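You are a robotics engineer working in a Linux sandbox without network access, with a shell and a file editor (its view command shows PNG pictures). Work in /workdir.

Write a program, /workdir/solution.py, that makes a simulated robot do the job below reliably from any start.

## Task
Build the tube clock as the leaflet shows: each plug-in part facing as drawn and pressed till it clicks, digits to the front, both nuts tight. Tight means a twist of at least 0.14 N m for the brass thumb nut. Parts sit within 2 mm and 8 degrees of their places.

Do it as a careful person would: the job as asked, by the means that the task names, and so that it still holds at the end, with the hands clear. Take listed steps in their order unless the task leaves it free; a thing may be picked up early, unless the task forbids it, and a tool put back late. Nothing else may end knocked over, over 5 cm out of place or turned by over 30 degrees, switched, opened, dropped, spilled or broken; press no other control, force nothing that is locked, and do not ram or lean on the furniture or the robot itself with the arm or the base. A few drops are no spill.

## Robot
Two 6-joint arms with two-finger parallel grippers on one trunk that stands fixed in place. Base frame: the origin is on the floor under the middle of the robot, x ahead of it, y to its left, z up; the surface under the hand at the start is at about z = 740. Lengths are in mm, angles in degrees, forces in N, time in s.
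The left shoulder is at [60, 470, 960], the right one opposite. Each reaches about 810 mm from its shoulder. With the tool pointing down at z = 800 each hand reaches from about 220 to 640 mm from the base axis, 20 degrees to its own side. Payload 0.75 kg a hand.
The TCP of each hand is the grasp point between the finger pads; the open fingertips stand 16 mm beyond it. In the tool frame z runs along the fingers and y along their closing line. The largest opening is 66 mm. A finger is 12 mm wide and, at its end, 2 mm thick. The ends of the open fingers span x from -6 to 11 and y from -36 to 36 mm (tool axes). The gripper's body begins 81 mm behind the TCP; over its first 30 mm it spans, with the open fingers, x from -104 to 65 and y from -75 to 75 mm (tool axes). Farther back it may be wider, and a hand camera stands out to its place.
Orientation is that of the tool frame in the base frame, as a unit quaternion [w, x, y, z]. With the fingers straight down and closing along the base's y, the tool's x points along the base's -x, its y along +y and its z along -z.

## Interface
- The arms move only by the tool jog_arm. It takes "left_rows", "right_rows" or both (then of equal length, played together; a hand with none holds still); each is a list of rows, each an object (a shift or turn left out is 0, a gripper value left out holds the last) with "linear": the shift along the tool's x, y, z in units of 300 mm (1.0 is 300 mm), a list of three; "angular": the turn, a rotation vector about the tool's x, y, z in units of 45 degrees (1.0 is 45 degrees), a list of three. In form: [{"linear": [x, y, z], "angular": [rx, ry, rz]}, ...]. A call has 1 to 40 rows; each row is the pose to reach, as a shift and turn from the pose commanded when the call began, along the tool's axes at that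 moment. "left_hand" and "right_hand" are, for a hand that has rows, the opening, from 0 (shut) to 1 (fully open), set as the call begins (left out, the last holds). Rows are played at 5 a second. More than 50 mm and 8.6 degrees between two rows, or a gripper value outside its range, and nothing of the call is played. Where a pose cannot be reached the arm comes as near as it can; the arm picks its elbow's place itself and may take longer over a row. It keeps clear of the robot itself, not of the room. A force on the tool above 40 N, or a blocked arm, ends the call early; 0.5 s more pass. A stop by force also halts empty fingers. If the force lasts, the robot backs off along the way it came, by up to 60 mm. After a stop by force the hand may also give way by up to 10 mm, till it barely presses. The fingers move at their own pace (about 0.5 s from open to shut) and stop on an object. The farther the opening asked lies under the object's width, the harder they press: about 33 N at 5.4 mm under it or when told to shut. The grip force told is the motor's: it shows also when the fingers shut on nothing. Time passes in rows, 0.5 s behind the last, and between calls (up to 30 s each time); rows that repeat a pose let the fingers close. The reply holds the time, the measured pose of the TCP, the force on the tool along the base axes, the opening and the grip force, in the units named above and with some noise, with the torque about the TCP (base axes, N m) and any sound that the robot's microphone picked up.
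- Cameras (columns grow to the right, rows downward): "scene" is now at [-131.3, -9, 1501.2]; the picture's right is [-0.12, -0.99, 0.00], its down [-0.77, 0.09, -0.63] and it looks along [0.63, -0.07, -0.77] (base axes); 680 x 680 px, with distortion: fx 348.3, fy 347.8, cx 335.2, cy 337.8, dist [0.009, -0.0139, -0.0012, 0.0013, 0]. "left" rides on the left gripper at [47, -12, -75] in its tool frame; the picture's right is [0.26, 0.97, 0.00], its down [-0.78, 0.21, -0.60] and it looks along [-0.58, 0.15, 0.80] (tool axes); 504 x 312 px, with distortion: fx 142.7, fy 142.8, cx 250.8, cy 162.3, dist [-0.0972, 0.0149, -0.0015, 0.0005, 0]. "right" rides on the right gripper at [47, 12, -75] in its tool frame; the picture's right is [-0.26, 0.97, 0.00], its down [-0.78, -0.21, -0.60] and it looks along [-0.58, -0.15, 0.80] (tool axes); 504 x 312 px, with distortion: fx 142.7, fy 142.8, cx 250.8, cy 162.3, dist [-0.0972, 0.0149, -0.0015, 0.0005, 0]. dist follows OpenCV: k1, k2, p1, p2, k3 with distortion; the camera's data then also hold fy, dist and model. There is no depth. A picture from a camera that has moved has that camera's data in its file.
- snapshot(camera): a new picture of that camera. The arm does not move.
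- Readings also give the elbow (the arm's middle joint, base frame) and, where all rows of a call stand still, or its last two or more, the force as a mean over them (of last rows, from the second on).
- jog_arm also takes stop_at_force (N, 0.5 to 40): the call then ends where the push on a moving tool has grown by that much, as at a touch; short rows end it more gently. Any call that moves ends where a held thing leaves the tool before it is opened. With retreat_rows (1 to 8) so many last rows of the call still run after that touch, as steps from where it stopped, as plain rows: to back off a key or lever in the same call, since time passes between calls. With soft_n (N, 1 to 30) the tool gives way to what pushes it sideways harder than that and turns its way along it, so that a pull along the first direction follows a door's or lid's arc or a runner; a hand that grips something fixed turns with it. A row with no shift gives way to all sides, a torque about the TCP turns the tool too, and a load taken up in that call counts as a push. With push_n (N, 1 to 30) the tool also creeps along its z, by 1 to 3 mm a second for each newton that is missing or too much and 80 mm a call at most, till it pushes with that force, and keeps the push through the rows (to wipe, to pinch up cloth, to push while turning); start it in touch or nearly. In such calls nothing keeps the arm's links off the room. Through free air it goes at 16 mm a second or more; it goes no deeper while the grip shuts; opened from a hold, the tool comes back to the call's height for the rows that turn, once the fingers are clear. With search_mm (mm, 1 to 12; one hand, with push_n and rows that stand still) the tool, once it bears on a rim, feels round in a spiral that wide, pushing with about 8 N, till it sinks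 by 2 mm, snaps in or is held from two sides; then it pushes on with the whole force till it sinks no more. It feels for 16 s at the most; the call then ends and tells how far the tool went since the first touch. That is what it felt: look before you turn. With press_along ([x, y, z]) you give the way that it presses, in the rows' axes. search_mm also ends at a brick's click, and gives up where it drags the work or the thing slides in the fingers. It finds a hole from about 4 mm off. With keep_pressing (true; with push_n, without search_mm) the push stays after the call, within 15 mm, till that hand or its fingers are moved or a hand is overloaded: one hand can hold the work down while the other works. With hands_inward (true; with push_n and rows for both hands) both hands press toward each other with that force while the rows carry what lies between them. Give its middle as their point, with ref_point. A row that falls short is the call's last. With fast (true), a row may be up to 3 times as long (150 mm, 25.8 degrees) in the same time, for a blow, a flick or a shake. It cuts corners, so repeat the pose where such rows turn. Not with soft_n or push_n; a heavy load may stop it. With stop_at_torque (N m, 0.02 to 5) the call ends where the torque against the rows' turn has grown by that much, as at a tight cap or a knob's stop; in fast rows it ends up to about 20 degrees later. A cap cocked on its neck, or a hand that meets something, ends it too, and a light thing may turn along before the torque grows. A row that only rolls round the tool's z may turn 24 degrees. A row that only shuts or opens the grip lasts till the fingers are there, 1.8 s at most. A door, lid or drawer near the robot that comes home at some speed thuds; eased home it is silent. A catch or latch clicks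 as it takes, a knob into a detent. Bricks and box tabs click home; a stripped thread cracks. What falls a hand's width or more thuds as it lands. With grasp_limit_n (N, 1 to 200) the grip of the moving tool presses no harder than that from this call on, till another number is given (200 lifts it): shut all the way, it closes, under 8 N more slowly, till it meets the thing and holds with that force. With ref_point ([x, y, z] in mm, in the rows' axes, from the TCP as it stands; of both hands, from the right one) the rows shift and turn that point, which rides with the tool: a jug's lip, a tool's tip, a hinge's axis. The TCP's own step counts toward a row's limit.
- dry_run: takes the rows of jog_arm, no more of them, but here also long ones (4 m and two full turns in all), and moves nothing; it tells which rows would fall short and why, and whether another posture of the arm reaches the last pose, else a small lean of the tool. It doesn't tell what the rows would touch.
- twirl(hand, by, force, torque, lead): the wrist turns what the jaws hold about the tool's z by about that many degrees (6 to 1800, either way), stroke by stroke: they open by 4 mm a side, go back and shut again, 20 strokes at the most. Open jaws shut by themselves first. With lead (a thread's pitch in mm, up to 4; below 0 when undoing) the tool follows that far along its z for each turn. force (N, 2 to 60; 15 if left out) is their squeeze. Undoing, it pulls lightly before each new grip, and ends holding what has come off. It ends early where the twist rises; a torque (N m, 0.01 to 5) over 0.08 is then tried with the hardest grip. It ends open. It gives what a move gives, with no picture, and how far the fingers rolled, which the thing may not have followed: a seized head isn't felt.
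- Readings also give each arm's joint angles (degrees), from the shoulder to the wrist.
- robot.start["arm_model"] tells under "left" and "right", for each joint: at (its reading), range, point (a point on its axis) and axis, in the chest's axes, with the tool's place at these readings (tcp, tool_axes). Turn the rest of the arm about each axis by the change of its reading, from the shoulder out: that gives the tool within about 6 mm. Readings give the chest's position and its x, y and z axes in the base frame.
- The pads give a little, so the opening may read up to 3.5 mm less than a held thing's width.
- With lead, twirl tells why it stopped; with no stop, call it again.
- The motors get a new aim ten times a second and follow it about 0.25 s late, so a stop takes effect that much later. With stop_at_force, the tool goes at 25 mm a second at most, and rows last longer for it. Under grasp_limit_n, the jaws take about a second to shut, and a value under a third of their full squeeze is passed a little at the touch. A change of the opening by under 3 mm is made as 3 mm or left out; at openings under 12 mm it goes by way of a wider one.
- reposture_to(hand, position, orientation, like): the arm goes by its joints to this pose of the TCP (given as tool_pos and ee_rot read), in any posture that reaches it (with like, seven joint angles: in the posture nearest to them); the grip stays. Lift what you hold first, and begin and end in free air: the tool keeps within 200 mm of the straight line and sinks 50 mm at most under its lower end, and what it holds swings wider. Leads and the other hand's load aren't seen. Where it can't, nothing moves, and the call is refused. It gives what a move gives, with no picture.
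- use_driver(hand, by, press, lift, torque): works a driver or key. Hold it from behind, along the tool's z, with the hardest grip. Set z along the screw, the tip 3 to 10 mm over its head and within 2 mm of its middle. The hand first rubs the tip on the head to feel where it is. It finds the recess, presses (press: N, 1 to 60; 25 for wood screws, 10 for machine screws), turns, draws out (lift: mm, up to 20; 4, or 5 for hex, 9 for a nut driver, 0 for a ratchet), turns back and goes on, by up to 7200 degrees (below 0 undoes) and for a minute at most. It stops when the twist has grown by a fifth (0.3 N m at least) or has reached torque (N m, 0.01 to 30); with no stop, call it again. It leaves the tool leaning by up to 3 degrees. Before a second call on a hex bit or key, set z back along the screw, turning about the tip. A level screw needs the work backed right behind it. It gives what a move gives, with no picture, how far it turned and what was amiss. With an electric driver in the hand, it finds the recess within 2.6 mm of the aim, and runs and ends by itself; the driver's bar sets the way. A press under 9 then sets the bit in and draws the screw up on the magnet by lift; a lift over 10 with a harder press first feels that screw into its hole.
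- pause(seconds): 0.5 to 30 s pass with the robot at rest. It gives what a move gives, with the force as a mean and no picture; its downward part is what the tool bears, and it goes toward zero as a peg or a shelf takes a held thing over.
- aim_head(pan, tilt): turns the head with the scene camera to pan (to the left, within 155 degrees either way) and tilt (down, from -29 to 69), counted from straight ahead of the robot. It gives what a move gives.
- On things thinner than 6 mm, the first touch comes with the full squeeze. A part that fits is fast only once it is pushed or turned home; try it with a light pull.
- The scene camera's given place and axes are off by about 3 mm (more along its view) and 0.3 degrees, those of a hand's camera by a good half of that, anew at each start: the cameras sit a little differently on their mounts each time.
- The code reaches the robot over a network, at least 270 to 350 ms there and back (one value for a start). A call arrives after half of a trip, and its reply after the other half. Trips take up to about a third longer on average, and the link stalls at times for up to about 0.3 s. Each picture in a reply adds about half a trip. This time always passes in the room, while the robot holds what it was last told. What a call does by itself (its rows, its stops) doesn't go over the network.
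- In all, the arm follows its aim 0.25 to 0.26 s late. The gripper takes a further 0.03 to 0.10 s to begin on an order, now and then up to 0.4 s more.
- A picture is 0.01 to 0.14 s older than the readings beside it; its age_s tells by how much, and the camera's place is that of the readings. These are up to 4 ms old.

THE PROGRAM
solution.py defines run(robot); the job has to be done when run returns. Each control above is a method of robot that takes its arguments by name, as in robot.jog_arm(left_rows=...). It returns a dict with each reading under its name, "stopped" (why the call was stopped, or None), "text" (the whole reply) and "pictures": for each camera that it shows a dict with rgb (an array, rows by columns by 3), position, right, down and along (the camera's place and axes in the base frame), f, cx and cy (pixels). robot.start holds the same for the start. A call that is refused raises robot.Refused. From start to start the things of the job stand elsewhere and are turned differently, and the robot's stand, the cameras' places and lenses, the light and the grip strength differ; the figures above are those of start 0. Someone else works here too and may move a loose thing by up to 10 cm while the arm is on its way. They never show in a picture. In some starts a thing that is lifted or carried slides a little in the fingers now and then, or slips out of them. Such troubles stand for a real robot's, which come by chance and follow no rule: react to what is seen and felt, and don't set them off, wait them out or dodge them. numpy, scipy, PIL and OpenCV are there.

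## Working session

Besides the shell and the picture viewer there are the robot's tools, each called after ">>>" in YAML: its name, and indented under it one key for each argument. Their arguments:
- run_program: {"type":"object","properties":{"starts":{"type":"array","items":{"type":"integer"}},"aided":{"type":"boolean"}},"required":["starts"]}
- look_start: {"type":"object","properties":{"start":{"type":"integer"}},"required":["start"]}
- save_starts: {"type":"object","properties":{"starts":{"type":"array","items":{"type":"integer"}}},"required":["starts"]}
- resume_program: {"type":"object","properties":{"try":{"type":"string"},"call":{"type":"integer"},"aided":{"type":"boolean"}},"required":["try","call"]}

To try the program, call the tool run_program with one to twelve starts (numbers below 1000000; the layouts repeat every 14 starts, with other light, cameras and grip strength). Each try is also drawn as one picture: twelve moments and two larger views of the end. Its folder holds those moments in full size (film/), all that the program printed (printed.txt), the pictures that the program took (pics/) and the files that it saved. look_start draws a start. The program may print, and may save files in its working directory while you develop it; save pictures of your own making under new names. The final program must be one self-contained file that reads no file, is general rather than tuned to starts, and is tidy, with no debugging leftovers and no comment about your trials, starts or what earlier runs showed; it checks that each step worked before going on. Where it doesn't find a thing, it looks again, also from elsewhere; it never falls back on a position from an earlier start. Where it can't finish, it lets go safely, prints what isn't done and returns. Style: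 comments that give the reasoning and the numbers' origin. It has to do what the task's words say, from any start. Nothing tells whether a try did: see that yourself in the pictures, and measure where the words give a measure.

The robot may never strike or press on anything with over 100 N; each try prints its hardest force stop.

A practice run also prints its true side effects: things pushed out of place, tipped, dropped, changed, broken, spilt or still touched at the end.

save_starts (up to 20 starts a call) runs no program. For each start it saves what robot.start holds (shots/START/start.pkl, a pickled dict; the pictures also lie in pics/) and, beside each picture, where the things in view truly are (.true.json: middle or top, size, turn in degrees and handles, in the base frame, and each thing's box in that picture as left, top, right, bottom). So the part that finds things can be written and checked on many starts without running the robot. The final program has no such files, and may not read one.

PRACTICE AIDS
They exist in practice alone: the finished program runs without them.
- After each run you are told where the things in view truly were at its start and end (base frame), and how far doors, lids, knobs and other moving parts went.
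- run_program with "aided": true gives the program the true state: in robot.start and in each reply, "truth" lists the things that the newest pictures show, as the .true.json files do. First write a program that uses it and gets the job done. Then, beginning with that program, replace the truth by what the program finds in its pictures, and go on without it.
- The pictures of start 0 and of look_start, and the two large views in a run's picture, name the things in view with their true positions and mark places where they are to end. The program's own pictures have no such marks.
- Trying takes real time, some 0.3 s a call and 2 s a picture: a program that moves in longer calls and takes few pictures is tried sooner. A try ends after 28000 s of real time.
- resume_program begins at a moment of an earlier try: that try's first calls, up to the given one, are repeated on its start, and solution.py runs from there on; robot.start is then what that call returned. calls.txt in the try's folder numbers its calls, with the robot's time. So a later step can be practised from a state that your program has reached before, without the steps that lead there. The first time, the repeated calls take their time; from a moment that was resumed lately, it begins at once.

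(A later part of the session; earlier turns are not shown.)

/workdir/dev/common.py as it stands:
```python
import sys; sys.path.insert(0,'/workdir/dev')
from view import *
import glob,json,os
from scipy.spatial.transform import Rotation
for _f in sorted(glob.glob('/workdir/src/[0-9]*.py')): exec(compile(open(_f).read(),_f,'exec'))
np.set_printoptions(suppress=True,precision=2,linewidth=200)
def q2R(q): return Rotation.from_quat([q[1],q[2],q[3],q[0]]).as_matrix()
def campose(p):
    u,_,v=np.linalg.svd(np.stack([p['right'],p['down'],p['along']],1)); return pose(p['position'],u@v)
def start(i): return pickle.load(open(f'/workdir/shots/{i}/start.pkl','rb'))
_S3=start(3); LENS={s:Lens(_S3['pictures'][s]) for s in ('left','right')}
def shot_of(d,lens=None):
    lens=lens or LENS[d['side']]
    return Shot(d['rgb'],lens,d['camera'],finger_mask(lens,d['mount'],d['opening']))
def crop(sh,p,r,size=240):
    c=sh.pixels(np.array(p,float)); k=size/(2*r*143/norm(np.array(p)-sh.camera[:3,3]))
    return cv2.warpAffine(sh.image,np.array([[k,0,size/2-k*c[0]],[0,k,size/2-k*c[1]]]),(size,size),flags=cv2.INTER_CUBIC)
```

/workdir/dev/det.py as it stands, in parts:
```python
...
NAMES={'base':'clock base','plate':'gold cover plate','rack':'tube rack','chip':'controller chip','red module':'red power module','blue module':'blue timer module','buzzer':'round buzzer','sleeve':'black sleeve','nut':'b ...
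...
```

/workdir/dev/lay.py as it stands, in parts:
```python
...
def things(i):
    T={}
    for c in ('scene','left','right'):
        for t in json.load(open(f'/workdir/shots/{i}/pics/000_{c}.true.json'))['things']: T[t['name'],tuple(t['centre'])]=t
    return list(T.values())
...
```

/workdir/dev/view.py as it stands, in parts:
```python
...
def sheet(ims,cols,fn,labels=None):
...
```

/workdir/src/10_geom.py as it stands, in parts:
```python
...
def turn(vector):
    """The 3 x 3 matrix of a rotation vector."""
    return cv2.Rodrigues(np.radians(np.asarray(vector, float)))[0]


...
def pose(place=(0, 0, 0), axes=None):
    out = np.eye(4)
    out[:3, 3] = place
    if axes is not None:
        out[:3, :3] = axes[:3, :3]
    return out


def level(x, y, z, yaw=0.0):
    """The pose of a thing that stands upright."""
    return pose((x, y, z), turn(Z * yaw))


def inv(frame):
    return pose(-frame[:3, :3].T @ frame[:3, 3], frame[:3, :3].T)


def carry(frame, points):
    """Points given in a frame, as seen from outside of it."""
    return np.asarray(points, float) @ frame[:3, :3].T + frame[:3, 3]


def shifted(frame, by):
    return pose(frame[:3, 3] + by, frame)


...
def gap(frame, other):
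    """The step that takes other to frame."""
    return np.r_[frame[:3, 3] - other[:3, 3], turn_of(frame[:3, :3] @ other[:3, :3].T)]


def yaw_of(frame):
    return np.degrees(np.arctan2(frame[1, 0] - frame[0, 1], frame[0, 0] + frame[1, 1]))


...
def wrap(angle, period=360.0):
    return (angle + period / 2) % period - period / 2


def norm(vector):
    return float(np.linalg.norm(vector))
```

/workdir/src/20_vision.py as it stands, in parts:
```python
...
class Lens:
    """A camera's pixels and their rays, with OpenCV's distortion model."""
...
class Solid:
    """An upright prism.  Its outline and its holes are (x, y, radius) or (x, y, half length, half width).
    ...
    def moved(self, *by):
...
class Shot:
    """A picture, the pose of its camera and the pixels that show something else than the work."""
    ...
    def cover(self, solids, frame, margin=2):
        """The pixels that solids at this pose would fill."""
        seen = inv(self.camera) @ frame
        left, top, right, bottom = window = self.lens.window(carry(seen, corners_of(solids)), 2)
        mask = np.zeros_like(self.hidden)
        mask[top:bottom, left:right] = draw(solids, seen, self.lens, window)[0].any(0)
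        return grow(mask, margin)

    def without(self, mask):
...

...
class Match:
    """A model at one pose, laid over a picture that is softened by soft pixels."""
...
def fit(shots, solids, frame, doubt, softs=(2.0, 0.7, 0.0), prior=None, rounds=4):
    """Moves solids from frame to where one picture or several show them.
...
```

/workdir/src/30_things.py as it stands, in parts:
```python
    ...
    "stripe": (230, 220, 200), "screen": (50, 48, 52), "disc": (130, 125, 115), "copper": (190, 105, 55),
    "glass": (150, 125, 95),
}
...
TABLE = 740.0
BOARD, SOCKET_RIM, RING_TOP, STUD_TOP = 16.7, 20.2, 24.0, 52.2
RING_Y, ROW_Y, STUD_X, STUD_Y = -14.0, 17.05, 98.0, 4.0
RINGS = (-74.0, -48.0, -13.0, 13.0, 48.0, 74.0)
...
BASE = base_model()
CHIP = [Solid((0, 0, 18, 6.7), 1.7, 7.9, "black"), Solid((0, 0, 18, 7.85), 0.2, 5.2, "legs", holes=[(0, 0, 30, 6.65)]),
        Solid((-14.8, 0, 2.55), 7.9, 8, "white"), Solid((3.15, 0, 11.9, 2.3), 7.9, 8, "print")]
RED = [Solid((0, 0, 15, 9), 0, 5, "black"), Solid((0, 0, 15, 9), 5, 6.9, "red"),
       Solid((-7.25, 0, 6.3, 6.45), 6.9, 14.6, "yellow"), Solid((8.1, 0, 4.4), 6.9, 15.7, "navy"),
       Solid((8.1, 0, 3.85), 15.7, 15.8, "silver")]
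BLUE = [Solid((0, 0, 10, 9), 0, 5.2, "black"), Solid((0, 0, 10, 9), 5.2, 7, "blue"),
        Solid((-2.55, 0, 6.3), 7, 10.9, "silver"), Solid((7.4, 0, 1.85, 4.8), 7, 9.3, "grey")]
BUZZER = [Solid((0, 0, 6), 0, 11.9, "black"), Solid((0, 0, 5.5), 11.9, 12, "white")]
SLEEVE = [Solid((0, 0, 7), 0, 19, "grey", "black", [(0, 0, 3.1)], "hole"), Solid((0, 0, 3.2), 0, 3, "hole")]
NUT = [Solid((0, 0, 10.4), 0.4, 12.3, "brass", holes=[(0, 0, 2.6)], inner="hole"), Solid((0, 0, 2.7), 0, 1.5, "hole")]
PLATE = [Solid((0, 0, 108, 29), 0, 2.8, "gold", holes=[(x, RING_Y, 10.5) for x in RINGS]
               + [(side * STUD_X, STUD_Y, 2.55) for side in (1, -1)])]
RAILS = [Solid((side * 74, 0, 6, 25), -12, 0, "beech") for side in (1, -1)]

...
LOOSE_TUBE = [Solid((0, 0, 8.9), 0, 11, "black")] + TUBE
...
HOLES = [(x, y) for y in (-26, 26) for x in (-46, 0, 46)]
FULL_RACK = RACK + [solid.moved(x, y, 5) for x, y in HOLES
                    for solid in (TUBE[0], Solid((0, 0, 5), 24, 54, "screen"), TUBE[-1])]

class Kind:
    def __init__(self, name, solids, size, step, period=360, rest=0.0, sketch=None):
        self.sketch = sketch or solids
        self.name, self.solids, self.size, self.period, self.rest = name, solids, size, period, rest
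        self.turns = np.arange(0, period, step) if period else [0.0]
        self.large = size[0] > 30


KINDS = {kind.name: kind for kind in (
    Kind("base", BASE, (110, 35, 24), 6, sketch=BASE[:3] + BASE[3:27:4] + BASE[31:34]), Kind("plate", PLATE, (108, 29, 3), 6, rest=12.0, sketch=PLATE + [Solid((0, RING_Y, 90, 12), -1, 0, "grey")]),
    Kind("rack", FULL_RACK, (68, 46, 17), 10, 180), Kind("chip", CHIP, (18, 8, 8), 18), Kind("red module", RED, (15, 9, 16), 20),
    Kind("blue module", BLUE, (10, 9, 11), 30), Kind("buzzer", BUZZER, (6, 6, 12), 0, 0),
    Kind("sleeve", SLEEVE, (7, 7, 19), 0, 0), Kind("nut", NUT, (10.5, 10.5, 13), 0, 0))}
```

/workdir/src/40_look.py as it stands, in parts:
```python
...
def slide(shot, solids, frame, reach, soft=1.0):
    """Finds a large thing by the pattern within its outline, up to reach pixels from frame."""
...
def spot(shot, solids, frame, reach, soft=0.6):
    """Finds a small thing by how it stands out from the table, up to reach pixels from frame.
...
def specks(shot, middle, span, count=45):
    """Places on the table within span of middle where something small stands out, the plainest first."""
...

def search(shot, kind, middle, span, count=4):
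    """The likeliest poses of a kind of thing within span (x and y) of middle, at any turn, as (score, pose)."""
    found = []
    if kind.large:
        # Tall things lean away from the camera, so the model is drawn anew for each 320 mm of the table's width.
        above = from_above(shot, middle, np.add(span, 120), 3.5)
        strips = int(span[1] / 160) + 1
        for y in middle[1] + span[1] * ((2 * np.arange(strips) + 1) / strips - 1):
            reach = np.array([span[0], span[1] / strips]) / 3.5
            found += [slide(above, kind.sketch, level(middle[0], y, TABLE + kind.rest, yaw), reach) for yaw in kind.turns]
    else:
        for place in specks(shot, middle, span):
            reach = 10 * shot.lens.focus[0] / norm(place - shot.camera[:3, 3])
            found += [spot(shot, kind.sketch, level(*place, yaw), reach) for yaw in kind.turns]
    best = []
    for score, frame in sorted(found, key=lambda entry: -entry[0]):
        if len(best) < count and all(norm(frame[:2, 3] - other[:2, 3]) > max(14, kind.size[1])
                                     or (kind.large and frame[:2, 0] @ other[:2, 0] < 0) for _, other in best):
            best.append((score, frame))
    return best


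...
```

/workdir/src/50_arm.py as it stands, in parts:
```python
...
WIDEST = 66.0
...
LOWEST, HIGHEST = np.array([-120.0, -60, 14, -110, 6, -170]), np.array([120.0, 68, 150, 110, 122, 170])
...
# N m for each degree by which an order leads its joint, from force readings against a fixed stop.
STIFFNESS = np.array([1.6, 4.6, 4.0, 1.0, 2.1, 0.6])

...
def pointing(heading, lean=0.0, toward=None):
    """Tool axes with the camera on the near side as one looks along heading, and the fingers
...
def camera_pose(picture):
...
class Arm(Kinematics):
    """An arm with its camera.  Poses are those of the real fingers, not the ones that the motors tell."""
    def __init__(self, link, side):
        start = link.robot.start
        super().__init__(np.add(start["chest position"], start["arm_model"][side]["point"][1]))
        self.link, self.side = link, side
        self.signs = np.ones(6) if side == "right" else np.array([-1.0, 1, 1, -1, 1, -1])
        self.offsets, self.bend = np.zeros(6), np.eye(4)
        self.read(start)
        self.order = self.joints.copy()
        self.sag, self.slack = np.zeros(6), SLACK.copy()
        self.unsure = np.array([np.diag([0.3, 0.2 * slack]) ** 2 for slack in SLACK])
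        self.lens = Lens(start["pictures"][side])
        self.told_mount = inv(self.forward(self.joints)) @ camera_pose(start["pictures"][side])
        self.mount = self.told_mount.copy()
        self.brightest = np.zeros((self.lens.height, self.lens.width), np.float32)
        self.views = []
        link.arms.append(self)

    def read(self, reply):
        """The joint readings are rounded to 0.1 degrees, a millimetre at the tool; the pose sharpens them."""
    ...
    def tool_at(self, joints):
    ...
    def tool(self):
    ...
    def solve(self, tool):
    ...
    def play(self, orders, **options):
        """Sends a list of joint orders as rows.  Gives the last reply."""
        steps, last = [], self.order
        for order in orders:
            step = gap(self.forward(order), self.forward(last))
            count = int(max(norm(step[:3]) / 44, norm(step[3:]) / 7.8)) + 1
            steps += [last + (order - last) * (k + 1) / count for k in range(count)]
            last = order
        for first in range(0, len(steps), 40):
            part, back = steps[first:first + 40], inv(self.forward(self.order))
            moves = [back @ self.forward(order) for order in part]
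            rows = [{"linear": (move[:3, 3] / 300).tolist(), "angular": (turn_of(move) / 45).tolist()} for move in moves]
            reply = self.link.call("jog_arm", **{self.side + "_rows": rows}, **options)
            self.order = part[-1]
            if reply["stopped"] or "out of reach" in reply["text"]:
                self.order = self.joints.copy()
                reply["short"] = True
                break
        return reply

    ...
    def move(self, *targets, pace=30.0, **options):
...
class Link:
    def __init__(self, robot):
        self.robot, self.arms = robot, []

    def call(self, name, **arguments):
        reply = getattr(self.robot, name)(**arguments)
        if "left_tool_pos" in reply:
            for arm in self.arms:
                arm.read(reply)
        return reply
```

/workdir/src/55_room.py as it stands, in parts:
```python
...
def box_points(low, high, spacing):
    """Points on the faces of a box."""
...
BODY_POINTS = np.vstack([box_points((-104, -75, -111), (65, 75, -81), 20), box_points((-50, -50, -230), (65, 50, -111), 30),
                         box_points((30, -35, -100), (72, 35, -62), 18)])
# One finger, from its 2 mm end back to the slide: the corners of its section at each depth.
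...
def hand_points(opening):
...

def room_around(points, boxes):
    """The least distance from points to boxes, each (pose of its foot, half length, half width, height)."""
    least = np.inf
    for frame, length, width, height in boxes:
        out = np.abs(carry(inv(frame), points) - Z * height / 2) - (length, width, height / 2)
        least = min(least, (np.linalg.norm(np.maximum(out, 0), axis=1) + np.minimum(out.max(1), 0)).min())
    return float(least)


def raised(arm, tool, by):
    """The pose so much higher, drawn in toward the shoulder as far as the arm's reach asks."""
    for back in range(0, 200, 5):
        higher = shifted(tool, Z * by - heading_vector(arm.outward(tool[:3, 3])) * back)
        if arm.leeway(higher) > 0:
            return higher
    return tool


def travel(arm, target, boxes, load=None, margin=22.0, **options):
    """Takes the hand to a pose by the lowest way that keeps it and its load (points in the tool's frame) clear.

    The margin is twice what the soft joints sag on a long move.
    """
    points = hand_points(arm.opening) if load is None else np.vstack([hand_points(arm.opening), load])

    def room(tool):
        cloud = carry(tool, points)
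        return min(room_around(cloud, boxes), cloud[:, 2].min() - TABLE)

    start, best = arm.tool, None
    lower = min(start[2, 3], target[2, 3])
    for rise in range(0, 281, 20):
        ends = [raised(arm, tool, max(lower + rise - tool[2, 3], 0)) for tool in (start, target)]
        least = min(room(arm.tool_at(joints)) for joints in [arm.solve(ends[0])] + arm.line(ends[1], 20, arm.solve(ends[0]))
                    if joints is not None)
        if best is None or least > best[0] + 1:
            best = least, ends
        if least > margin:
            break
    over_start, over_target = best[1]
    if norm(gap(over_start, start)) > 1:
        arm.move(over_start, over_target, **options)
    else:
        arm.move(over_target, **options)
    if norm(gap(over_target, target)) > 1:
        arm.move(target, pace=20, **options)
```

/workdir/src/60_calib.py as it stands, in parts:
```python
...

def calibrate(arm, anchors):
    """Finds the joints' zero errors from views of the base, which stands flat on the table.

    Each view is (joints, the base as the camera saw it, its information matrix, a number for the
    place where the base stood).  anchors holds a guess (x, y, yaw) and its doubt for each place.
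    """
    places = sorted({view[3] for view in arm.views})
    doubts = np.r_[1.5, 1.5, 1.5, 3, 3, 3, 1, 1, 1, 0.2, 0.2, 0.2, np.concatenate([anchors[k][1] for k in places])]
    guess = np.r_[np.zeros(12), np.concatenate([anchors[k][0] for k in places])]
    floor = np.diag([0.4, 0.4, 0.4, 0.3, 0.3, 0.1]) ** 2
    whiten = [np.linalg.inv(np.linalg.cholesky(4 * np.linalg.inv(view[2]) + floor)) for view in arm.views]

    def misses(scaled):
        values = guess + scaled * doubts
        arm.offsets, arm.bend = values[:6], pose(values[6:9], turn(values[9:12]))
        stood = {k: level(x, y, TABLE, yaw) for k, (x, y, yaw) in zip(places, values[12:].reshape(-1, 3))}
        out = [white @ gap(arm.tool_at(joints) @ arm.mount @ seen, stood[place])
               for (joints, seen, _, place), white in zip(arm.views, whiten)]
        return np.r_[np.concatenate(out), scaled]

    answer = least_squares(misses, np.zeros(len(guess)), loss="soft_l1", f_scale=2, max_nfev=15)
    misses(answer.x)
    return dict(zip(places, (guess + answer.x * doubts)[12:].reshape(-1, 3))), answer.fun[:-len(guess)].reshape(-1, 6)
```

```bash
cd /workdir/dev; export OMP_NUM_THREADS=1 OPENBLAS_NUM_THREADS=1; python - <<'E'
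from det import *
ims=[]
for i in (0,3,4,9,10,13):
    p=start(i)['pictures']['scene']; sh=Shot(p['rgb'],Lens(p),camera_pose(p)); t=[t for t in things(i) if t['name']==NAMES['plate']][0]
    F=level(*t['centre'][:2],752,t['yaw']); M=KINDS['plate'].sketch; m=fit(sh,M,F,(8,8,1,.1,.1,2),(2,1,0)); print(m.score,[(f,c.round()) for f,c in zip(m.faces,m.colours)][:4])
    ims+=[up(m.image,4),up(m.drawn,4)]
sheet(ims,4,'/workdir/v/a.png')
E
```

```text
0.5099661946296692 [(('gold', 'top'), array([148., 111.,  55.], dtype=float32)), (('gold', 'side end'), array([79., 64., 27.], dtype=float32)), (('gold', 'side'), array([ -5.,  -3., -18.], dtype=float32)), (('gold', 'inner'), array([ 27.,   8., -14.], dtype=float32))]
0.47205424308776855 [(('gold', 'top'), array([205., 155.,  76.], dtype=float32)), (('gold', 'side end'), array([112.,  91.,  39.], dtype=float32)), (('gold', 'side'), array([ -1.,   4., -15.], dtype=float32)), (('gold', 'inner'), array([ 41.,  19., -11.], dtype=float32))]
0.5354534685611725 [(('gold', 'top'), array([104.,  86.,  48.], dtype=float32)), (('gold', 'side end'), array([60., 48., 20.], dtype=float32)), (('gold', 'side'), array([31., 28.,  8.], dtype=float32)), (('gold', 'inner'), array([42., 25.,  1.], dtype=float32))]
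0.38428348302841187 [(('gold', 'top'), array([129., 110.,  62.], dtype=float32)), (('gold', 'side end'), array([73., 59., 25.], dtype=float32)), (('gold', 'side'), array([ -8., -13., -32.], dtype=float32)), (('gold', 'inner'), array([ -8., -14., -15.], dtype=float32))]
0.5506694912910461 [(('gold', 'top'), array([155., 132.,  74.], dtype=float32)), (('gold', 'side end'), array([88., 70., 30.], dtype=float32)), (('gold', 'side'), array([20., 18., -7.], dtype=float32)), (('gold', 'inner'), array([43., 24., -7.], dtype=float32))]
0.5900445282459259 [(('gold', 'top'), array([157., 134.,  76.], dtype=float32)), (('gold', 'side end'), array([101.,  84.,  39.], dtype=float32)), (('gold', 'side'), array([19., 20., -1.], dtype=float32)), (('gold', 'inner'), array([ 25.,   8., -15.], dtype=float32))]
```

View /workdir/v/a.png

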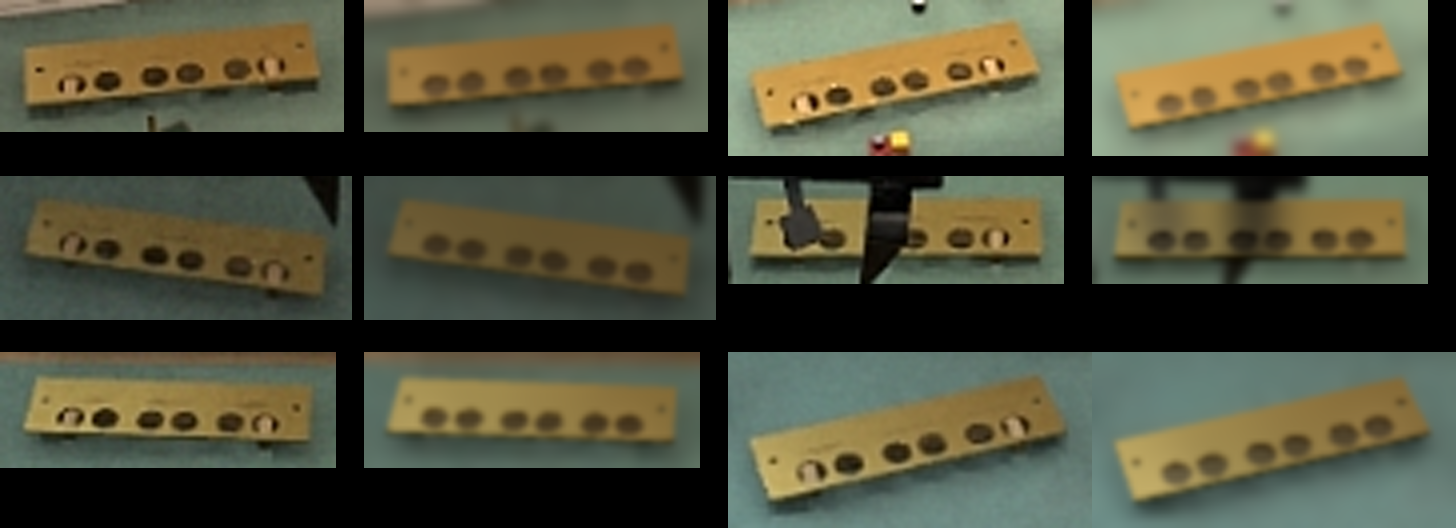

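```bash
cd /workdir/dev; export OMP_NUM_THREADS=1 OPENBLAS_NUM_THREADS=1; python - <<'E'
p='/workdir/src/30_things.py'; s=open(p).read()
s=s.replace('sketch=PLATE + [Solid((0, RING_Y, 90, 12), -1, 0, "grey")]','sketch=RESTING_PLATE')
s=s.replace('RAILS = [Solid((side * 74, 0, 6, 25), -12, 0, "beech") for side in (1, -1)]','RESTING_PLATE = PLATE + [Solid((0, 0, 104, 26), -1, -0.1, "shade")] + [\n    Solid((side * 74, RING_Y, 6, 12), -1, 0, "beech") for side in (1, -1)]')
s=s.replace('"glass": (150, 125, 95),','"glass": (150, 125, 95), "shade": (45, 38, 28),')
open(p,'w').write(s)
E
python - <<'E'
from det import *
for i in range(14):
    p=start(i)['pictures']['scene']; L=Lens(p); L.blur=.55; sh=Shot(p['rgb'],L,camera_pose(p)); t=[t for t in things(i) if t['name']==NAMES['plate']][0]; o=[]
    for s,F in search(sh,KINDS['plate'],np.array([510,-40,0]),(280,480),4):
        m=fit(sh,RESTING_PLATE,F,(20,20,1,.1,.1,10),(2,1,0)); o.append(f"{s:.2f}/{m.score:.2f}"+('*%d'%wrap(yaw_of(m.frame)-t['yaw']) if norm(m.frame[:2,3]-t['centre'][:2])<16 else ''))
    print(i,*o)
E
```

```text
0 0.66/0.72*0 0.50/-0.01 0.48/-0.05 0.48/0.10
1 0.52/0.11 0.49/-0.13 0.49/-0.14 0.49/0.31
2 0.58/0.61*0 0.50/-0.06 0.47/-0.00 0.47/0.06
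3 0.65/0.68*0 0.52/0.04 0.52/-0.00 0.52/0.15
4 0.67/0.74*0 0.50/-0.12 0.48/-0.17 0.48/-0.10
5 0.68/0.73*0 0.50/-0.15 0.50/0.19 0.49/0.09
6 0.72/0.78*0 0.49/-0.05 0.49/-0.03 0.48/0.37
7 0.54/0.26 0.51/-0.07 0.51/-0.02 0.51/0.20
8 0.48/-0.01 0.46/-0.01 0.46/0.27 0.45/0.01
9 0.54/0.21 0.53/-0.05 0.50/-0.11 0.50/0.19
10 0.71/0.75*0 0.49/0.01 0.48/0.09 0.47/-0.10
11 0.48/0.14 0.47/-0.17 0.46/0.33 0.46/0.29
12 0.49/0.18 0.49/-0.04 0.49/0.18 0.48/0.29
13 0.64/0.76*0 0.53/-0.08 0.50/-0.10 0.49/-0.06
```

```bash
cd /workdir; python - <<'E'
p='/workdir/src/30_things.py'; s=open(p).read()
a=s.index('class Kind:')
s=s[:a]+'''class Kind:
    """A kind of thing.  size is (half length, half width, height) or (radius, height); it is sought at
    turns step apart, looks the same after period, and lies rest above the table."""

    def __init__(self, name, solids, size, step=360, period=360, rest=0.0, sketch=None):
        self.name, self.solids, self.size, self.rest = name, solids, size, rest
        self.turns, self.sketch = np.arange(0, period, step), sketch or solids
        self.large, self.round = size[0] > 30, step == 360


KINDS = {kind.name: kind for kind in (
    Kind("base", BASE, (110, 35, 17), 6, sketch=BASE[:3] + BASE[3:27:4] + BASE[31:34]),
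    Kind("rack", FULL_RACK, (68, 46, 17), 10, 180), Kind("plate", PLATE, (108, 29, 3), 6, rest=12.0, sketch=RESTING_PLATE),
    Kind("chip", CHIP, (18, 8, 8), 18), Kind("red module", RED, (15, 9, 16), 20),
    Kind("blue module", BLUE, (10, 9, 11), 30), Kind("buzzer", BUZZER, (6, 12)), Kind("sleeve", SLEEVE, (7, 19)),
    Kind("nut", NUT, (10.5, 13)), Kind("tube", LOOSE_TUBE, (9.5, 67), 15))}

# Heights above the table of a seated part's foot, of the sockets' rims and of the studs' tops, as felt.
SEATED, RIM, STUD = 18.0, 22.0, 49.0
PLATE_SEAT, NUT_SEAT, NUT_LOOSE = 37.0, 40.0, 44.3
# The leaflet's steps in their order: what goes on, and its places on the base.
STEPS = [("chip", [(-55, ROW_Y, SEATED)]), ("red module", [(-2, ROW_Y, SEATED)]),
         ("blue module", [(40, ROW_Y, SEATED)]), ("buzzer", [(70, ROW_Y, SEATED)]),
         ("sleeve", [(side * STUD_X, STUD_Y, SEATED) for side in (-1, 1)]), ("plate", [(0, 0, PLATE_SEAT)]),
         ("nut", [(side * STUD_X, STUD_Y, NUT_SEAT) for side in (-1, 1)]),
         ("tube", [(x, RING_Y, SEATED) for x in RINGS])]
'''
open(p,'w').write(s)
p='/workdir/src/40_look.py'; s=open(p).read()
s=s.replace("max(14, kind.size[1])","max(14, kind.size[-2])")
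open(p,'w').write(s)
p='/workdir/src/50_arm.py'; s=open(p).read()
s=s.replace("        self.views = []\n","        self.views, self.held, self.parked = [], None, False\n")
s=s.replace("        steps, last = [], self.order\n","        steps, last, self.parked = [], self.order, False\n")
s=s.replace("self.robot, self.arms = robot, []","self.robot, self.arms, self.heard = robot, [], \"\"")
s=s.replace("""        if "left_tool_pos" in reply:""","""        self.heard += str(reply.get("heard") or "")
        if "left_tool_pos" in reply:""")
s=s.replace("1.0, 2.1, 0.6])","1.0, 2.1, 0.25])")
open(p,'w').write(s)
p='/workdir/src/55_room.py'; s=open(p).read()
s=s.replace("box_points((30, -35, -100), (72, 35, -62), 18)])","[(x, y, z) for x, z in ((31, -88), (47, -75), (63, -62), (77, -81)) for y in (-35, -12, 12, 35)]])")
a=s.index('def room_around'); b=s.index('def raised')
s=s[:a]+'''def room_around(points, boxes):
    """The least distance from points to boxes, each the pose of its foot and a size as in Kind."""
    least = np.inf
    for frame, size in boxes:
        at = np.abs(carry(inv(frame), points) - Z * size[-1] / 2)
        out = at - (*size[:2], size[2] / 2) if len(size) == 3 else np.c_[np.hypot(*at.T[:2]) - size[0], at[:, 2] - size[1] / 2]
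        least = min(least, (np.linalg.norm(np.maximum(out, 0), axis=1) + np.minimum(out.max(1), 0)).min())
    return float(least)


'''+s[b:]
s=s.replace('''        arm.move(over_start, over_target, **options)
    else:
        arm.move(over_target, **options)
    if norm(gap(over_target, target)) > 1:
        arm.move(target, pace=20, **options)''','''        reply = arm.move(over_start, over_target)
    else:
        reply = arm.move(over_target)
    if norm(gap(over_target, target)) > 1 and not reply["stopped"]:
        reply = arm.move(target, pace=20)
    return reply''').replace("margin=22.0, **options):","margin=22.0):")
open(p,'w').write(s)
p='/workdir/src/60_calib.py'; s=open(p).read()
a=s.index('def calibrate')
s=s[:a]+'''def calibrate(arms, anchors):
    """Finds the joints' zero errors from views of the base, which stands flat on the table.

    Each view is (joints, the base as the camera saw it, its information matrix, the number of the
    place where the base stood).  anchors holds a guess (x, y, yaw) for each place; better ones come back.
    """
    arms = [arm for arm in arms if arm.views]
    count = 12 * len(arms)
    # The robot's description allows for some degrees at the joints, and 6 mm or so in the head camera's guess.
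    doubts = np.r_[np.tile([1.5, 1.5, 1.5, 3, 3, 3, 1, 1, 1, 0.2, 0.2, 0.2], len(arms)), np.tile([6, 6, 1], len(anchors))]
    guess = np.r_[np.zeros(count), np.ravel(anchors)]
    floor = np.diag([0.4, 0.4, 0.4, 0.3, 0.3, 0.1]) ** 2
    views = [(arm, joints, seen, np.linalg.inv(np.linalg.cholesky(4 * np.linalg.inv(sure) + floor)), place)
             for arm in arms for joints, seen, sure, place in arm.views]

    def misses(scaled):
        values = guess + scaled * doubts
        for arm, own in zip(arms, values[:count].reshape(-1, 12)):
            arm.offsets, arm.bend = own[:6], pose(own[6:9], turn(own[9:]))
        stood = [level(x, y, TABLE, yaw) for x, y, yaw in values[count:].reshape(-1, 3)]
        return np.concatenate([white @ gap(arm.tool_at(joints) @ arm.mount @ seen, stood[place])
                               for arm, joints, seen, white, place in views] + [scaled])

    scaled = least_squares(misses, np.zeros(len(guess)), loss="soft_l1", f_scale=2, max_nfev=15).x
    misses(scaled)
    return (guess + scaled * doubts)[count:].reshape(-1, 3)


def find_blur(shot, solids, frame):
    """Cameras differ in sharpness; this keeps the blur with which the drawing fits best."""
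    scores = {}
    for shot.lens.blur in (0.45, 0.55, 0.65, 0.8, 1.0, 1.25):
        match = Match(shot, solids, frame)
        scores[shot.lens.blur] = ((match.image - match.drawn) ** 2 * match.weight[..., None]).sum() / match.weight.sum()
    shot.lens.blur = min(scores, key=scores.get)
'''
open(p,'w').write(s)
E
cat > src/70_bench.py <<'E'


# ----------------------------------------------------------------------------
# What is known of the bench.
# ----------------------------------------------------------------------------

# The part of the table that the arms reach, as its middle and its half sizes.
BENCH, BENCH_SPAN = np.array([515.0, -50.0, TABLE]), np.array([275.0, 470.0])
# How far a thing that stands on the table may be from upright and from its height (mm and degrees).
ON_TABLE = (0.5, 0.1, 0.1)


class Trouble(Exception):
    """A step went wrong in a way that another try may mend."""


def upright(frame, height):
    return level(frame[0, 3], frame[1, 3], height, yaw_of(frame))


def apart(frame, other):
    return norm(frame[:2, 3] - other[:2, 3])


class Thing:
    """A part; frame is the pose of its foot, on the base once it is mounted and else in the room."""

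    def __init__(self, kind, frame):
        self.kind, self.frame = kind, frame

    def cloud(self):
        size = self.kind.size
        return box_points((-size[0], -size[-2], 0), (size[0], size[-2], size[-1]), 15)


class Bench:
    def __init__(self, link):
        self.link, self.lens = link, Lens(link.robot.start["pictures"]["scene"])
        self.lens.blur, self.amiss = 0.6, np.zeros(3)
        self.base = self.rack = self.rest = None
        self.loose, self.mounted, self.decoys, self.clutter = [], [], [], []

    def wanted(self, name):
        """The places on the base that still lack this kind of part."""
        return [level(*place) for place in dict(STEPS)[name]
                if not any(thing.kind.name == name and apart(thing.frame, pose(place)) < 5 for thing in self.mounted)]

    def clock(self):
        """The model of the base with what is on it."""
        return BASE + [solid.moved(*thing.frame[:3, 3]) for thing in self.mounted for solid in thing.kind.solids]

    def boxes(self, but=None):
        """All that the hands must keep clear of."""
        boxes = [(thing.frame, thing.kind.size) for thing in self.loose if thing is not but]
        if but is None or but.kind.name != "base":
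            boxes += [(self.base, KINDS["base"].size)] + [(self.base @ level(x, RING_Y, 0), (12, RING_TOP)) for x in RINGS]
            boxes += [(self.base @ level(side * STUD_X, STUD_Y, 0), (2.5, STUD)) for side in (1, -1)]
            boxes += [(self.base @ thing.frame, thing.kind.size) for thing in self.mounted if thing is not but]
        if self.rest is not None and (but is None or but.kind.name != "plate"):
            boxes.append((self.rest, (85, 30, 12)))
        return boxes + ([] if self.rack is None else [(self.rack, KINDS["rack"].size)])

    def picture(self):
        picture = self.link.call("snapshot", camera="scene")["pictures"]["scene"]
        return Shot(picture["rgb"], self.lens, shifted(camera_pose(picture), self.amiss))

    def find_large(self, shot, kind, solids, sketch=None):
        """The pose at which a large thing fits a picture best, if it fits well."""
        best = 0.3, None
        for score, frame in search(shot, kind, BENCH, BENCH_SPAN, 3, sketch):
            match = fit(shot, solids, frame, (20, 20, *ON_TABLE, 10), (2, 1, 0))
            if score * match.score > best[0] and match.shown > 0.5:
                best = score * match.score, upright(match.frame, frame[2, 3])
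        return best[1]

    def find_base(self, shot):
        """Looks where the base stood before it looks everywhere."""
        if self.base is not None:
            match = fit(shot, self.clock(), upright(self.base, TABLE), (10, 10, *ON_TABLE, 5), (2, 1, 0))
            if match.score > 0.55:
                return upright(match.frame, TABLE)
        return self.find_large(shot, KINDS["base"], self.clock(), self.clock() if self.mounted else None)

    def survey(self, shot):
        """Takes stock of all things in a picture of the bench.  What it does not show is kept as known."""
        base = self.find_base(shot)
        if base is None:
            raise Trouble("the base is not in sight")
        self.base = base
        shot = shot.without(shot.cover(self.clock(), base, 1))
        if self.rack is None:
            self.rack = self.find_large(shot, KINDS["rack"], FULL_RACK)
            if self.rack is not None:
                self.loose += [Thing(KINDS["tube"], self.rack @ level(x, y, 5)) for x, y in HOLES]
        tubes = [thing for thing in self.loose if thing.kind.name == "tube"]
        self.loose = list(tubes)
        if self.rack is not None:
            shot = shot.without(shot.cover(FULL_RACK, self.rack, 1))
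        if self.wanted("plate"):
            plate = self.find_large(shot, KINDS["plate"], RESTING_PLATE)
            if plate is not None:
                self.loose.append(Thing(KINDS["plate"], plate))
                self.rest = upright(plate, TABLE)
                shot = shot.without(shot.cover(PLATE, plate, 1))
        self.clutter = specks(shot, BENCH, BENCH_SPAN)
        self.loose += self.small_parts(shot, BENCH, BENCH_SPAN)

    def small_parts(self, shot, middle, span):
        """Hands the specks out to the kinds of part still wanted, the best fits first."""
        kinds = [KINDS[name] for name, _ in STEPS[:-1] if name != "plate" and self.wanted(name)]
        offers = [(score, kind, frame) for kind in kinds for score, frame in search(shot, kind, middle, span, 6)]
        found = []
        for score, kind, frame in sorted(offers, key=lambda offer: -offer[0]):
            if (score > 0.55 and sum(thing.kind is kind for thing in found) < len(self.wanted(kind.name))
                    and all(apart(frame, thing.frame) > 14 for thing in found)
                    and all(thing.kind is not kind or apart(frame, thing.frame) > 14 for thing in self.decoys)):
                found.append(Thing(kind, frame))
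        return found
E
cat > src/75_plan.py <<'E'


# ----------------------------------------------------------------------------
# Choosing a grip: one that an arm can reach and has room for, both where the
# thing lies and where it is to go.
# ----------------------------------------------------------------------------

# The outline of a finger's pad, from 35 mm up round the tip and back.
PAD = np.vstack([np.linspace(a, b, 40) for a, b in (((-14.6, 0, -18), (-2, 0, 17)), ((-2, 0, 17), (10, 0, 17)),
                                                    ((10, 0, 17), (17, 0, -18)))])
# Leaning to the camera's side, the hand clears the table up to 40 degrees; the other way its long side dips early.
LEANS = (0, 5, 10, 15, 20, 25, 30, 35, 40, -5, -10, -15, -20)
ALL_ROUND = np.arange(0, 360, 15)
# How high above a part's foot the fingertips end.  A socket's rim stands 4 mm above a seated foot; the chip is too
# low to be held above that, and is pressed home from on top.
TIP_HEIGHTS = {"chip": 3.0, "red module": 5.5, "blue module": 5.0, "buzzer": 5.5, "sleeve": 8.0, "nut": 2.5, "tube": 45.0}


class Grip:
    """The tool's pose in a thing's frame, with its lowest point at low and the pads centred on point below top."""

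    def __init__(self, point, axes, low, top, width, gape, cost):
        pad = PAD @ axes.T
        lift = low - pad[:, 2].min()
        touching = pad[pad[:, 2] + lift < top]
        self.tool = pose((*(point - (touching.min(0) + touching.max(0))[:2] / 2), lift), axes)
        self.width, self.opening, self.cost = width, min(width + gape, WIDEST), cost


def grips(kind, rough=False):
    """The ways to hold a thing; rough ones only serve to bring it nearer."""
    if kind.name == "base":
        # The base is wider than the hand opens.  The notch between its two middle rings is near its centre.
        return [Grip((0, RING_Y), pointing(heading, lean), BOARD + 4, RING_TOP, 19, 15, 0.5 * abs(lean))
                for heading in (0, 180) for lean in LEANS if abs(lean) <= 20]
    if kind.name == "plate":
        # The fingers go into two holes and take the web between them; a finger fits a hole up to 34 degrees of lean.
        return [Grip((x, RING_Y), pointing(heading, lean) @ turn(X * roll), -4.5, 3, width, 18,
                     0.05 * abs(x) + 0.15 * abs(lean) + 0.5 * abs(roll))
                for x, width in ((0, 5), (30.5, 14), (-30.5, 14)) for heading in (90, 270)
                for lean in (0, 8, 15, 20, 25, 30, 34, -8, -15) for roll in (0, 6, -6, 12, -12)]
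    low, top = TIP_HEIGHTS[kind.name], min(kind.size[-1], 62)
    if len(kind.size) == 2:
        sides = [(heading, kind.size[0]) for heading in ALL_ROUND]
    else:
        sides = [(0, kind.size[1]), (180, kind.size[1])] + rough * [(90, kind.size[0]), (270, kind.size[0])]
    steepest = 40 if rough else 15 if kind.name.endswith(("chip", "module", "buzzer")) else 25
    return [Grip((0, 0), pointing(heading, lean), min(low, 2.0) if rough and low < 10 else low, top, 2 * half, 14,
                 0.15 * abs(lean) + 0.1 * max(-lean, 0)) for heading, half in sides for lean in LEANS if lean <= steepest]


def reach_cost(arm, tool, lift=0.0):
    """Counts against a pose near the end of a joint's range, where the arm is stretched and least exact."""
    joints = arm.solve(tool)
    if joints is None or (lift and arm.leeway(shifted(tool, Z * lift)) < 0):
        return np.inf
    leeway = np.minimum(joints - LOWEST, HIGHEST - joints).min()
    return np.inf if leeway < 0 else 0.3 * max(14 - leeway, 0) + 0.01 * abs(joints[5])


def room_cost(tool, opening, boxes, least=1.5):
    """Counts against a pose with little room round the hand."""
    cloud = carry(tool, hand_points(opening))
    body = cloud[-len(BODY_POINTS):]
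    room = min(room_around(cloud, boxes), room_around(body, boxes) - 5, body[:, 2].min() - TABLE - 5)
    # The leaflets stand along the far edge of the mats, 690 mm out, and lean back by some 20 degrees.
    beyond = (body[:, 0] - 690 - 0.35 * (body[:, 2] - TABLE)).max()
    return np.inf if room < least else 1.5 * max(6 - room, 0) + 0.2 * max(beyond + 15, 0)


def plan(arms, thing, goals, boxes, rough=False, lift=25.0):
    """The best (arm, grip, goal) to take a thing to one of the goals, each (cost, pose); None if there is none."""
    offers = []
    for arm in arms:
        starts = [(grip.cost + reach_cost(arm, thing.frame @ grip.tool, 15), grip) for grip in grips(thing.kind, rough)]
        for cost, grip in sorted(starts, key=lambda start: start[0]):
            if cost < np.inf:
                offers.append((cost, arm, grip))
    best = np.inf, None
    for cost, arm, grip in sorted(offers, key=lambda offer: offer[0]):
        if cost > best[0]:
            break
        start = thing.frame @ grip.tool
        cost += room_cost(start, grip.opening, boxes)
        if cost > best[0] or cost == np.inf:
            continue
        spin = arm.solve(start)[5]
        ends = [(extra + reach_cost(arm, goal @ grip.tool, lift), goal) for extra, goal in goals if cost + extra < best[0]]
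        for more, goal in sorted(ends, key=lambda end: end[0]):
            if cost + more >= best[0]:
                break
            more += 0.01 * abs(arm.solve(goal @ grip.tool)[5] - spin) + room_cost(goal @ grip.tool, grip.width + 7, boxes, 0.5)
            if cost + more < best[0]:
                best = cost + more, (arm, grip, goal)
    return best[1]
E
python - <<'E'
p='/workdir/src/40_look.py'; s=open(p).read()
s=s.replace("def search(shot, kind, middle, span, count=4):","def search(shot, kind, middle, span, count=4, sketch=None):").replace("    found = []\n    if kind.large:","    found, sketch = [], sketch or kind.sketch\n    if kind.large:").replace("slide(above, kind.sketch,","slide(above, sketch,").replace("spot(shot, kind.sketch,","spot(shot, sketch,")
open(p,'w').write(s)
E
cd dev; export OMP_NUM_THREADS=1 OPENBLAS_NUM_THREADS=1; cat > pln.py <<'E'
from det import *
import types
def world(i):
    S=start(i); link=Link(types.SimpleNamespace(start=S)); arms=[Arm(link,s) for s in ('left','right')]; b=Bench(link); T=things(i); N={v:k for k,v in NAMES.items()}|{'digit tube':'tube'}
    for t in T:
        k=N.get(t['name']); F=level(*t['centre'][:2],t['foot_top_z'][0],t['yaw'])
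        if k=='base': b.base=F
        elif k=='rack': b.rack=F
        elif k: b.loose.append(Thing(KINDS[k],F))
        if k=='plate': b.rest=upright(F,740)
    return arms,b
def desc(p,th):
    if p is None: return 'NONE'
    a,g,goal=p; return f"{a.side[0]}{np.degrees(np.arcsin(g.tool[2,0]))*-1:.0f}"
if __name__=='__main__':
  W=level(float(sys.argv[1]),float(sys.argv[2]),740,float(sys.argv[3]))
  for i in map(int,sys.argv[4:]):
    arms,b=world(i); t0=time.time(); base=Thing(KINDS['base'],b.base); o=['base '+desc(plan(arms,base,[(0,W)],[x for x in b.boxes(base) if apart(x[0],W)>130]),base)]; b.base=W
    b.loose=[t for t in b.loose if room_around(t.frame[None,:3,3],[(W,(140,65,30))])>0]
    for name,places in STEPS:
        ths=sorted([t for t in b.loose if t.kind.name==name],key=lambda t:t.frame[0,3]); r=[]
        for th in ths:
            goals=[(0 if name!='tube' else 4*(not any(apart(m.frame,s)<27 for m in b.mounted if m.kind is th.kind)),b.base@s@level(0,0,0,y)) for s in b.wanted(name) for y in (ALL_ROUND if th.kind.round else [0])]
            p=plan(arms,th,goals,b.boxes(th)); d=desc(p,th)
            if p is None:
                d='via '+desc(plan(arms,th,[(0,level(400,y,740+5*(name=='tube'),a)) for y in (-300,300) for a in ALL_ROUND[::2]],[x for x in b.boxes(th) if abs(x[0][0,3]-400)>90],True),th)
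            r.append(d); b.loose.remove(th); th.frame=upright(inv(W)@(p[2] if p else goals[0][1]),places[0][2]); th.frame=pose(th.frame[:3,3]); b.mounted.append(th)
        o.append(name[:4]+' '+','.join(r))
    print(i,' | '.join(o),round(time.time()-t0),flush=True)
E
(timeout 280 python pln.py 305 0 -90 0 1 2 3 4 5 6 > o1.txt 2>&1 &  timeout 280 python pln.py 305 0 -90 7 8 9 10 11 12 13 > o2.txt 2>&1; wait); cat o1.txt o2.txt
```

```text
0 base r-0 | chip r10 | red  r-0 | blue r-0 | buzz r-0 | slee r-0,r20 | plat r30 | nut r-0,r25 | tube l5,l-0,l-0,l20,l10,l10 17
1 base r-0 | chip r10 | red  via r25 | blue via NONE | buzz r5 | slee r-0,r20 | plat l34 | nut r5,r25 | tube l-0,l-0,l-0,l5,l-0,l10 16
2 base l-0 | chip r10 | red  r-5 | blue  | buzz  | slee r10 | plat l34 | nut r-0,r25 | tube l-0,l-0,l-0,l5,l-0,l10 14
3 base l-0 | chip r5 | red  r-0 | blue r-0 | buzz  | slee r-0,r20 | plat r8 | nut r-0,r25 | tube l5,l5,l-0,l15,l10,l-0 15
4 base l-0 | chip r10 | red  r10 | blue r-0 | buzz r-0 | slee l15,r-0 | plat r15 | nut r-0 | tube l-0,l5,l-0,l-0,l-0,l-0 16
5 base r-0 | chip r10 | red  r-0 | blue r-0 | buzz r-0 | slee r-0,r20 | plat r8 | nut r-0,r15 | tube l-0,l10,l15,l15,l20,via l30 19
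6 base l-0 | chip  | red  r-0 | blue r-0 | buzz r-0 | slee r-0,r15 | plat l34 | nut r10,r25 | tube l-0,l-0,l-0,l-0,l-0,l5 19
7 base r-0 | chip r-20 | red  r-0 | blue r15 | buzz  | slee r15,via r40 | plat l34 | nut r25 | tube l-0,l-0,l-0,l-0,l-0,l5 5
8 base l-0 | chip r10 | red  via r30 | blue via r40 | buzz  | slee r-0,via l30 | plat l30 | nut r20,r15 | tube l-0,l-0,l-0,l-0,l-0,l5 12
9 base r-0 | chip l-0 | red  r-0 | blue r15 | buzz r5 | slee r-0,r15 | plat l25 | nut r-0,via r35 | tube l-0,l-0,l-0,l5,l-0,l-0 16
10 base l-0 | chip r10 | red  l-0 | blue r-0 | buzz l15 | slee r-0,r25 | plat l30 | nut r20,r15 | tube l-0,l-0,l-0,l-0,l-0,l5 16
11 base r-0 | chip r-5 | red  l-0 | blue r-0 | buzz  | slee r-0,r25 | plat l34 | nut via r35,r25 | tube l-0,l-0,l-0,l-0,l-0,l5 5
12 base r-0 | chip  | red  r-0 | blue  | buzz  | slee r-0,via NONE | plat r25 | nut r5,r25 | tube l-0,l5,l-0,l-0,l-0,l5 14
13 base l-0 | chip via r20 | red  via NONE | blue r-0 | buzz l15 | slee r-0 | plat l25 | nut r25,r10 | tube l-0,l-0,l5,l15,l20,l15 16
```

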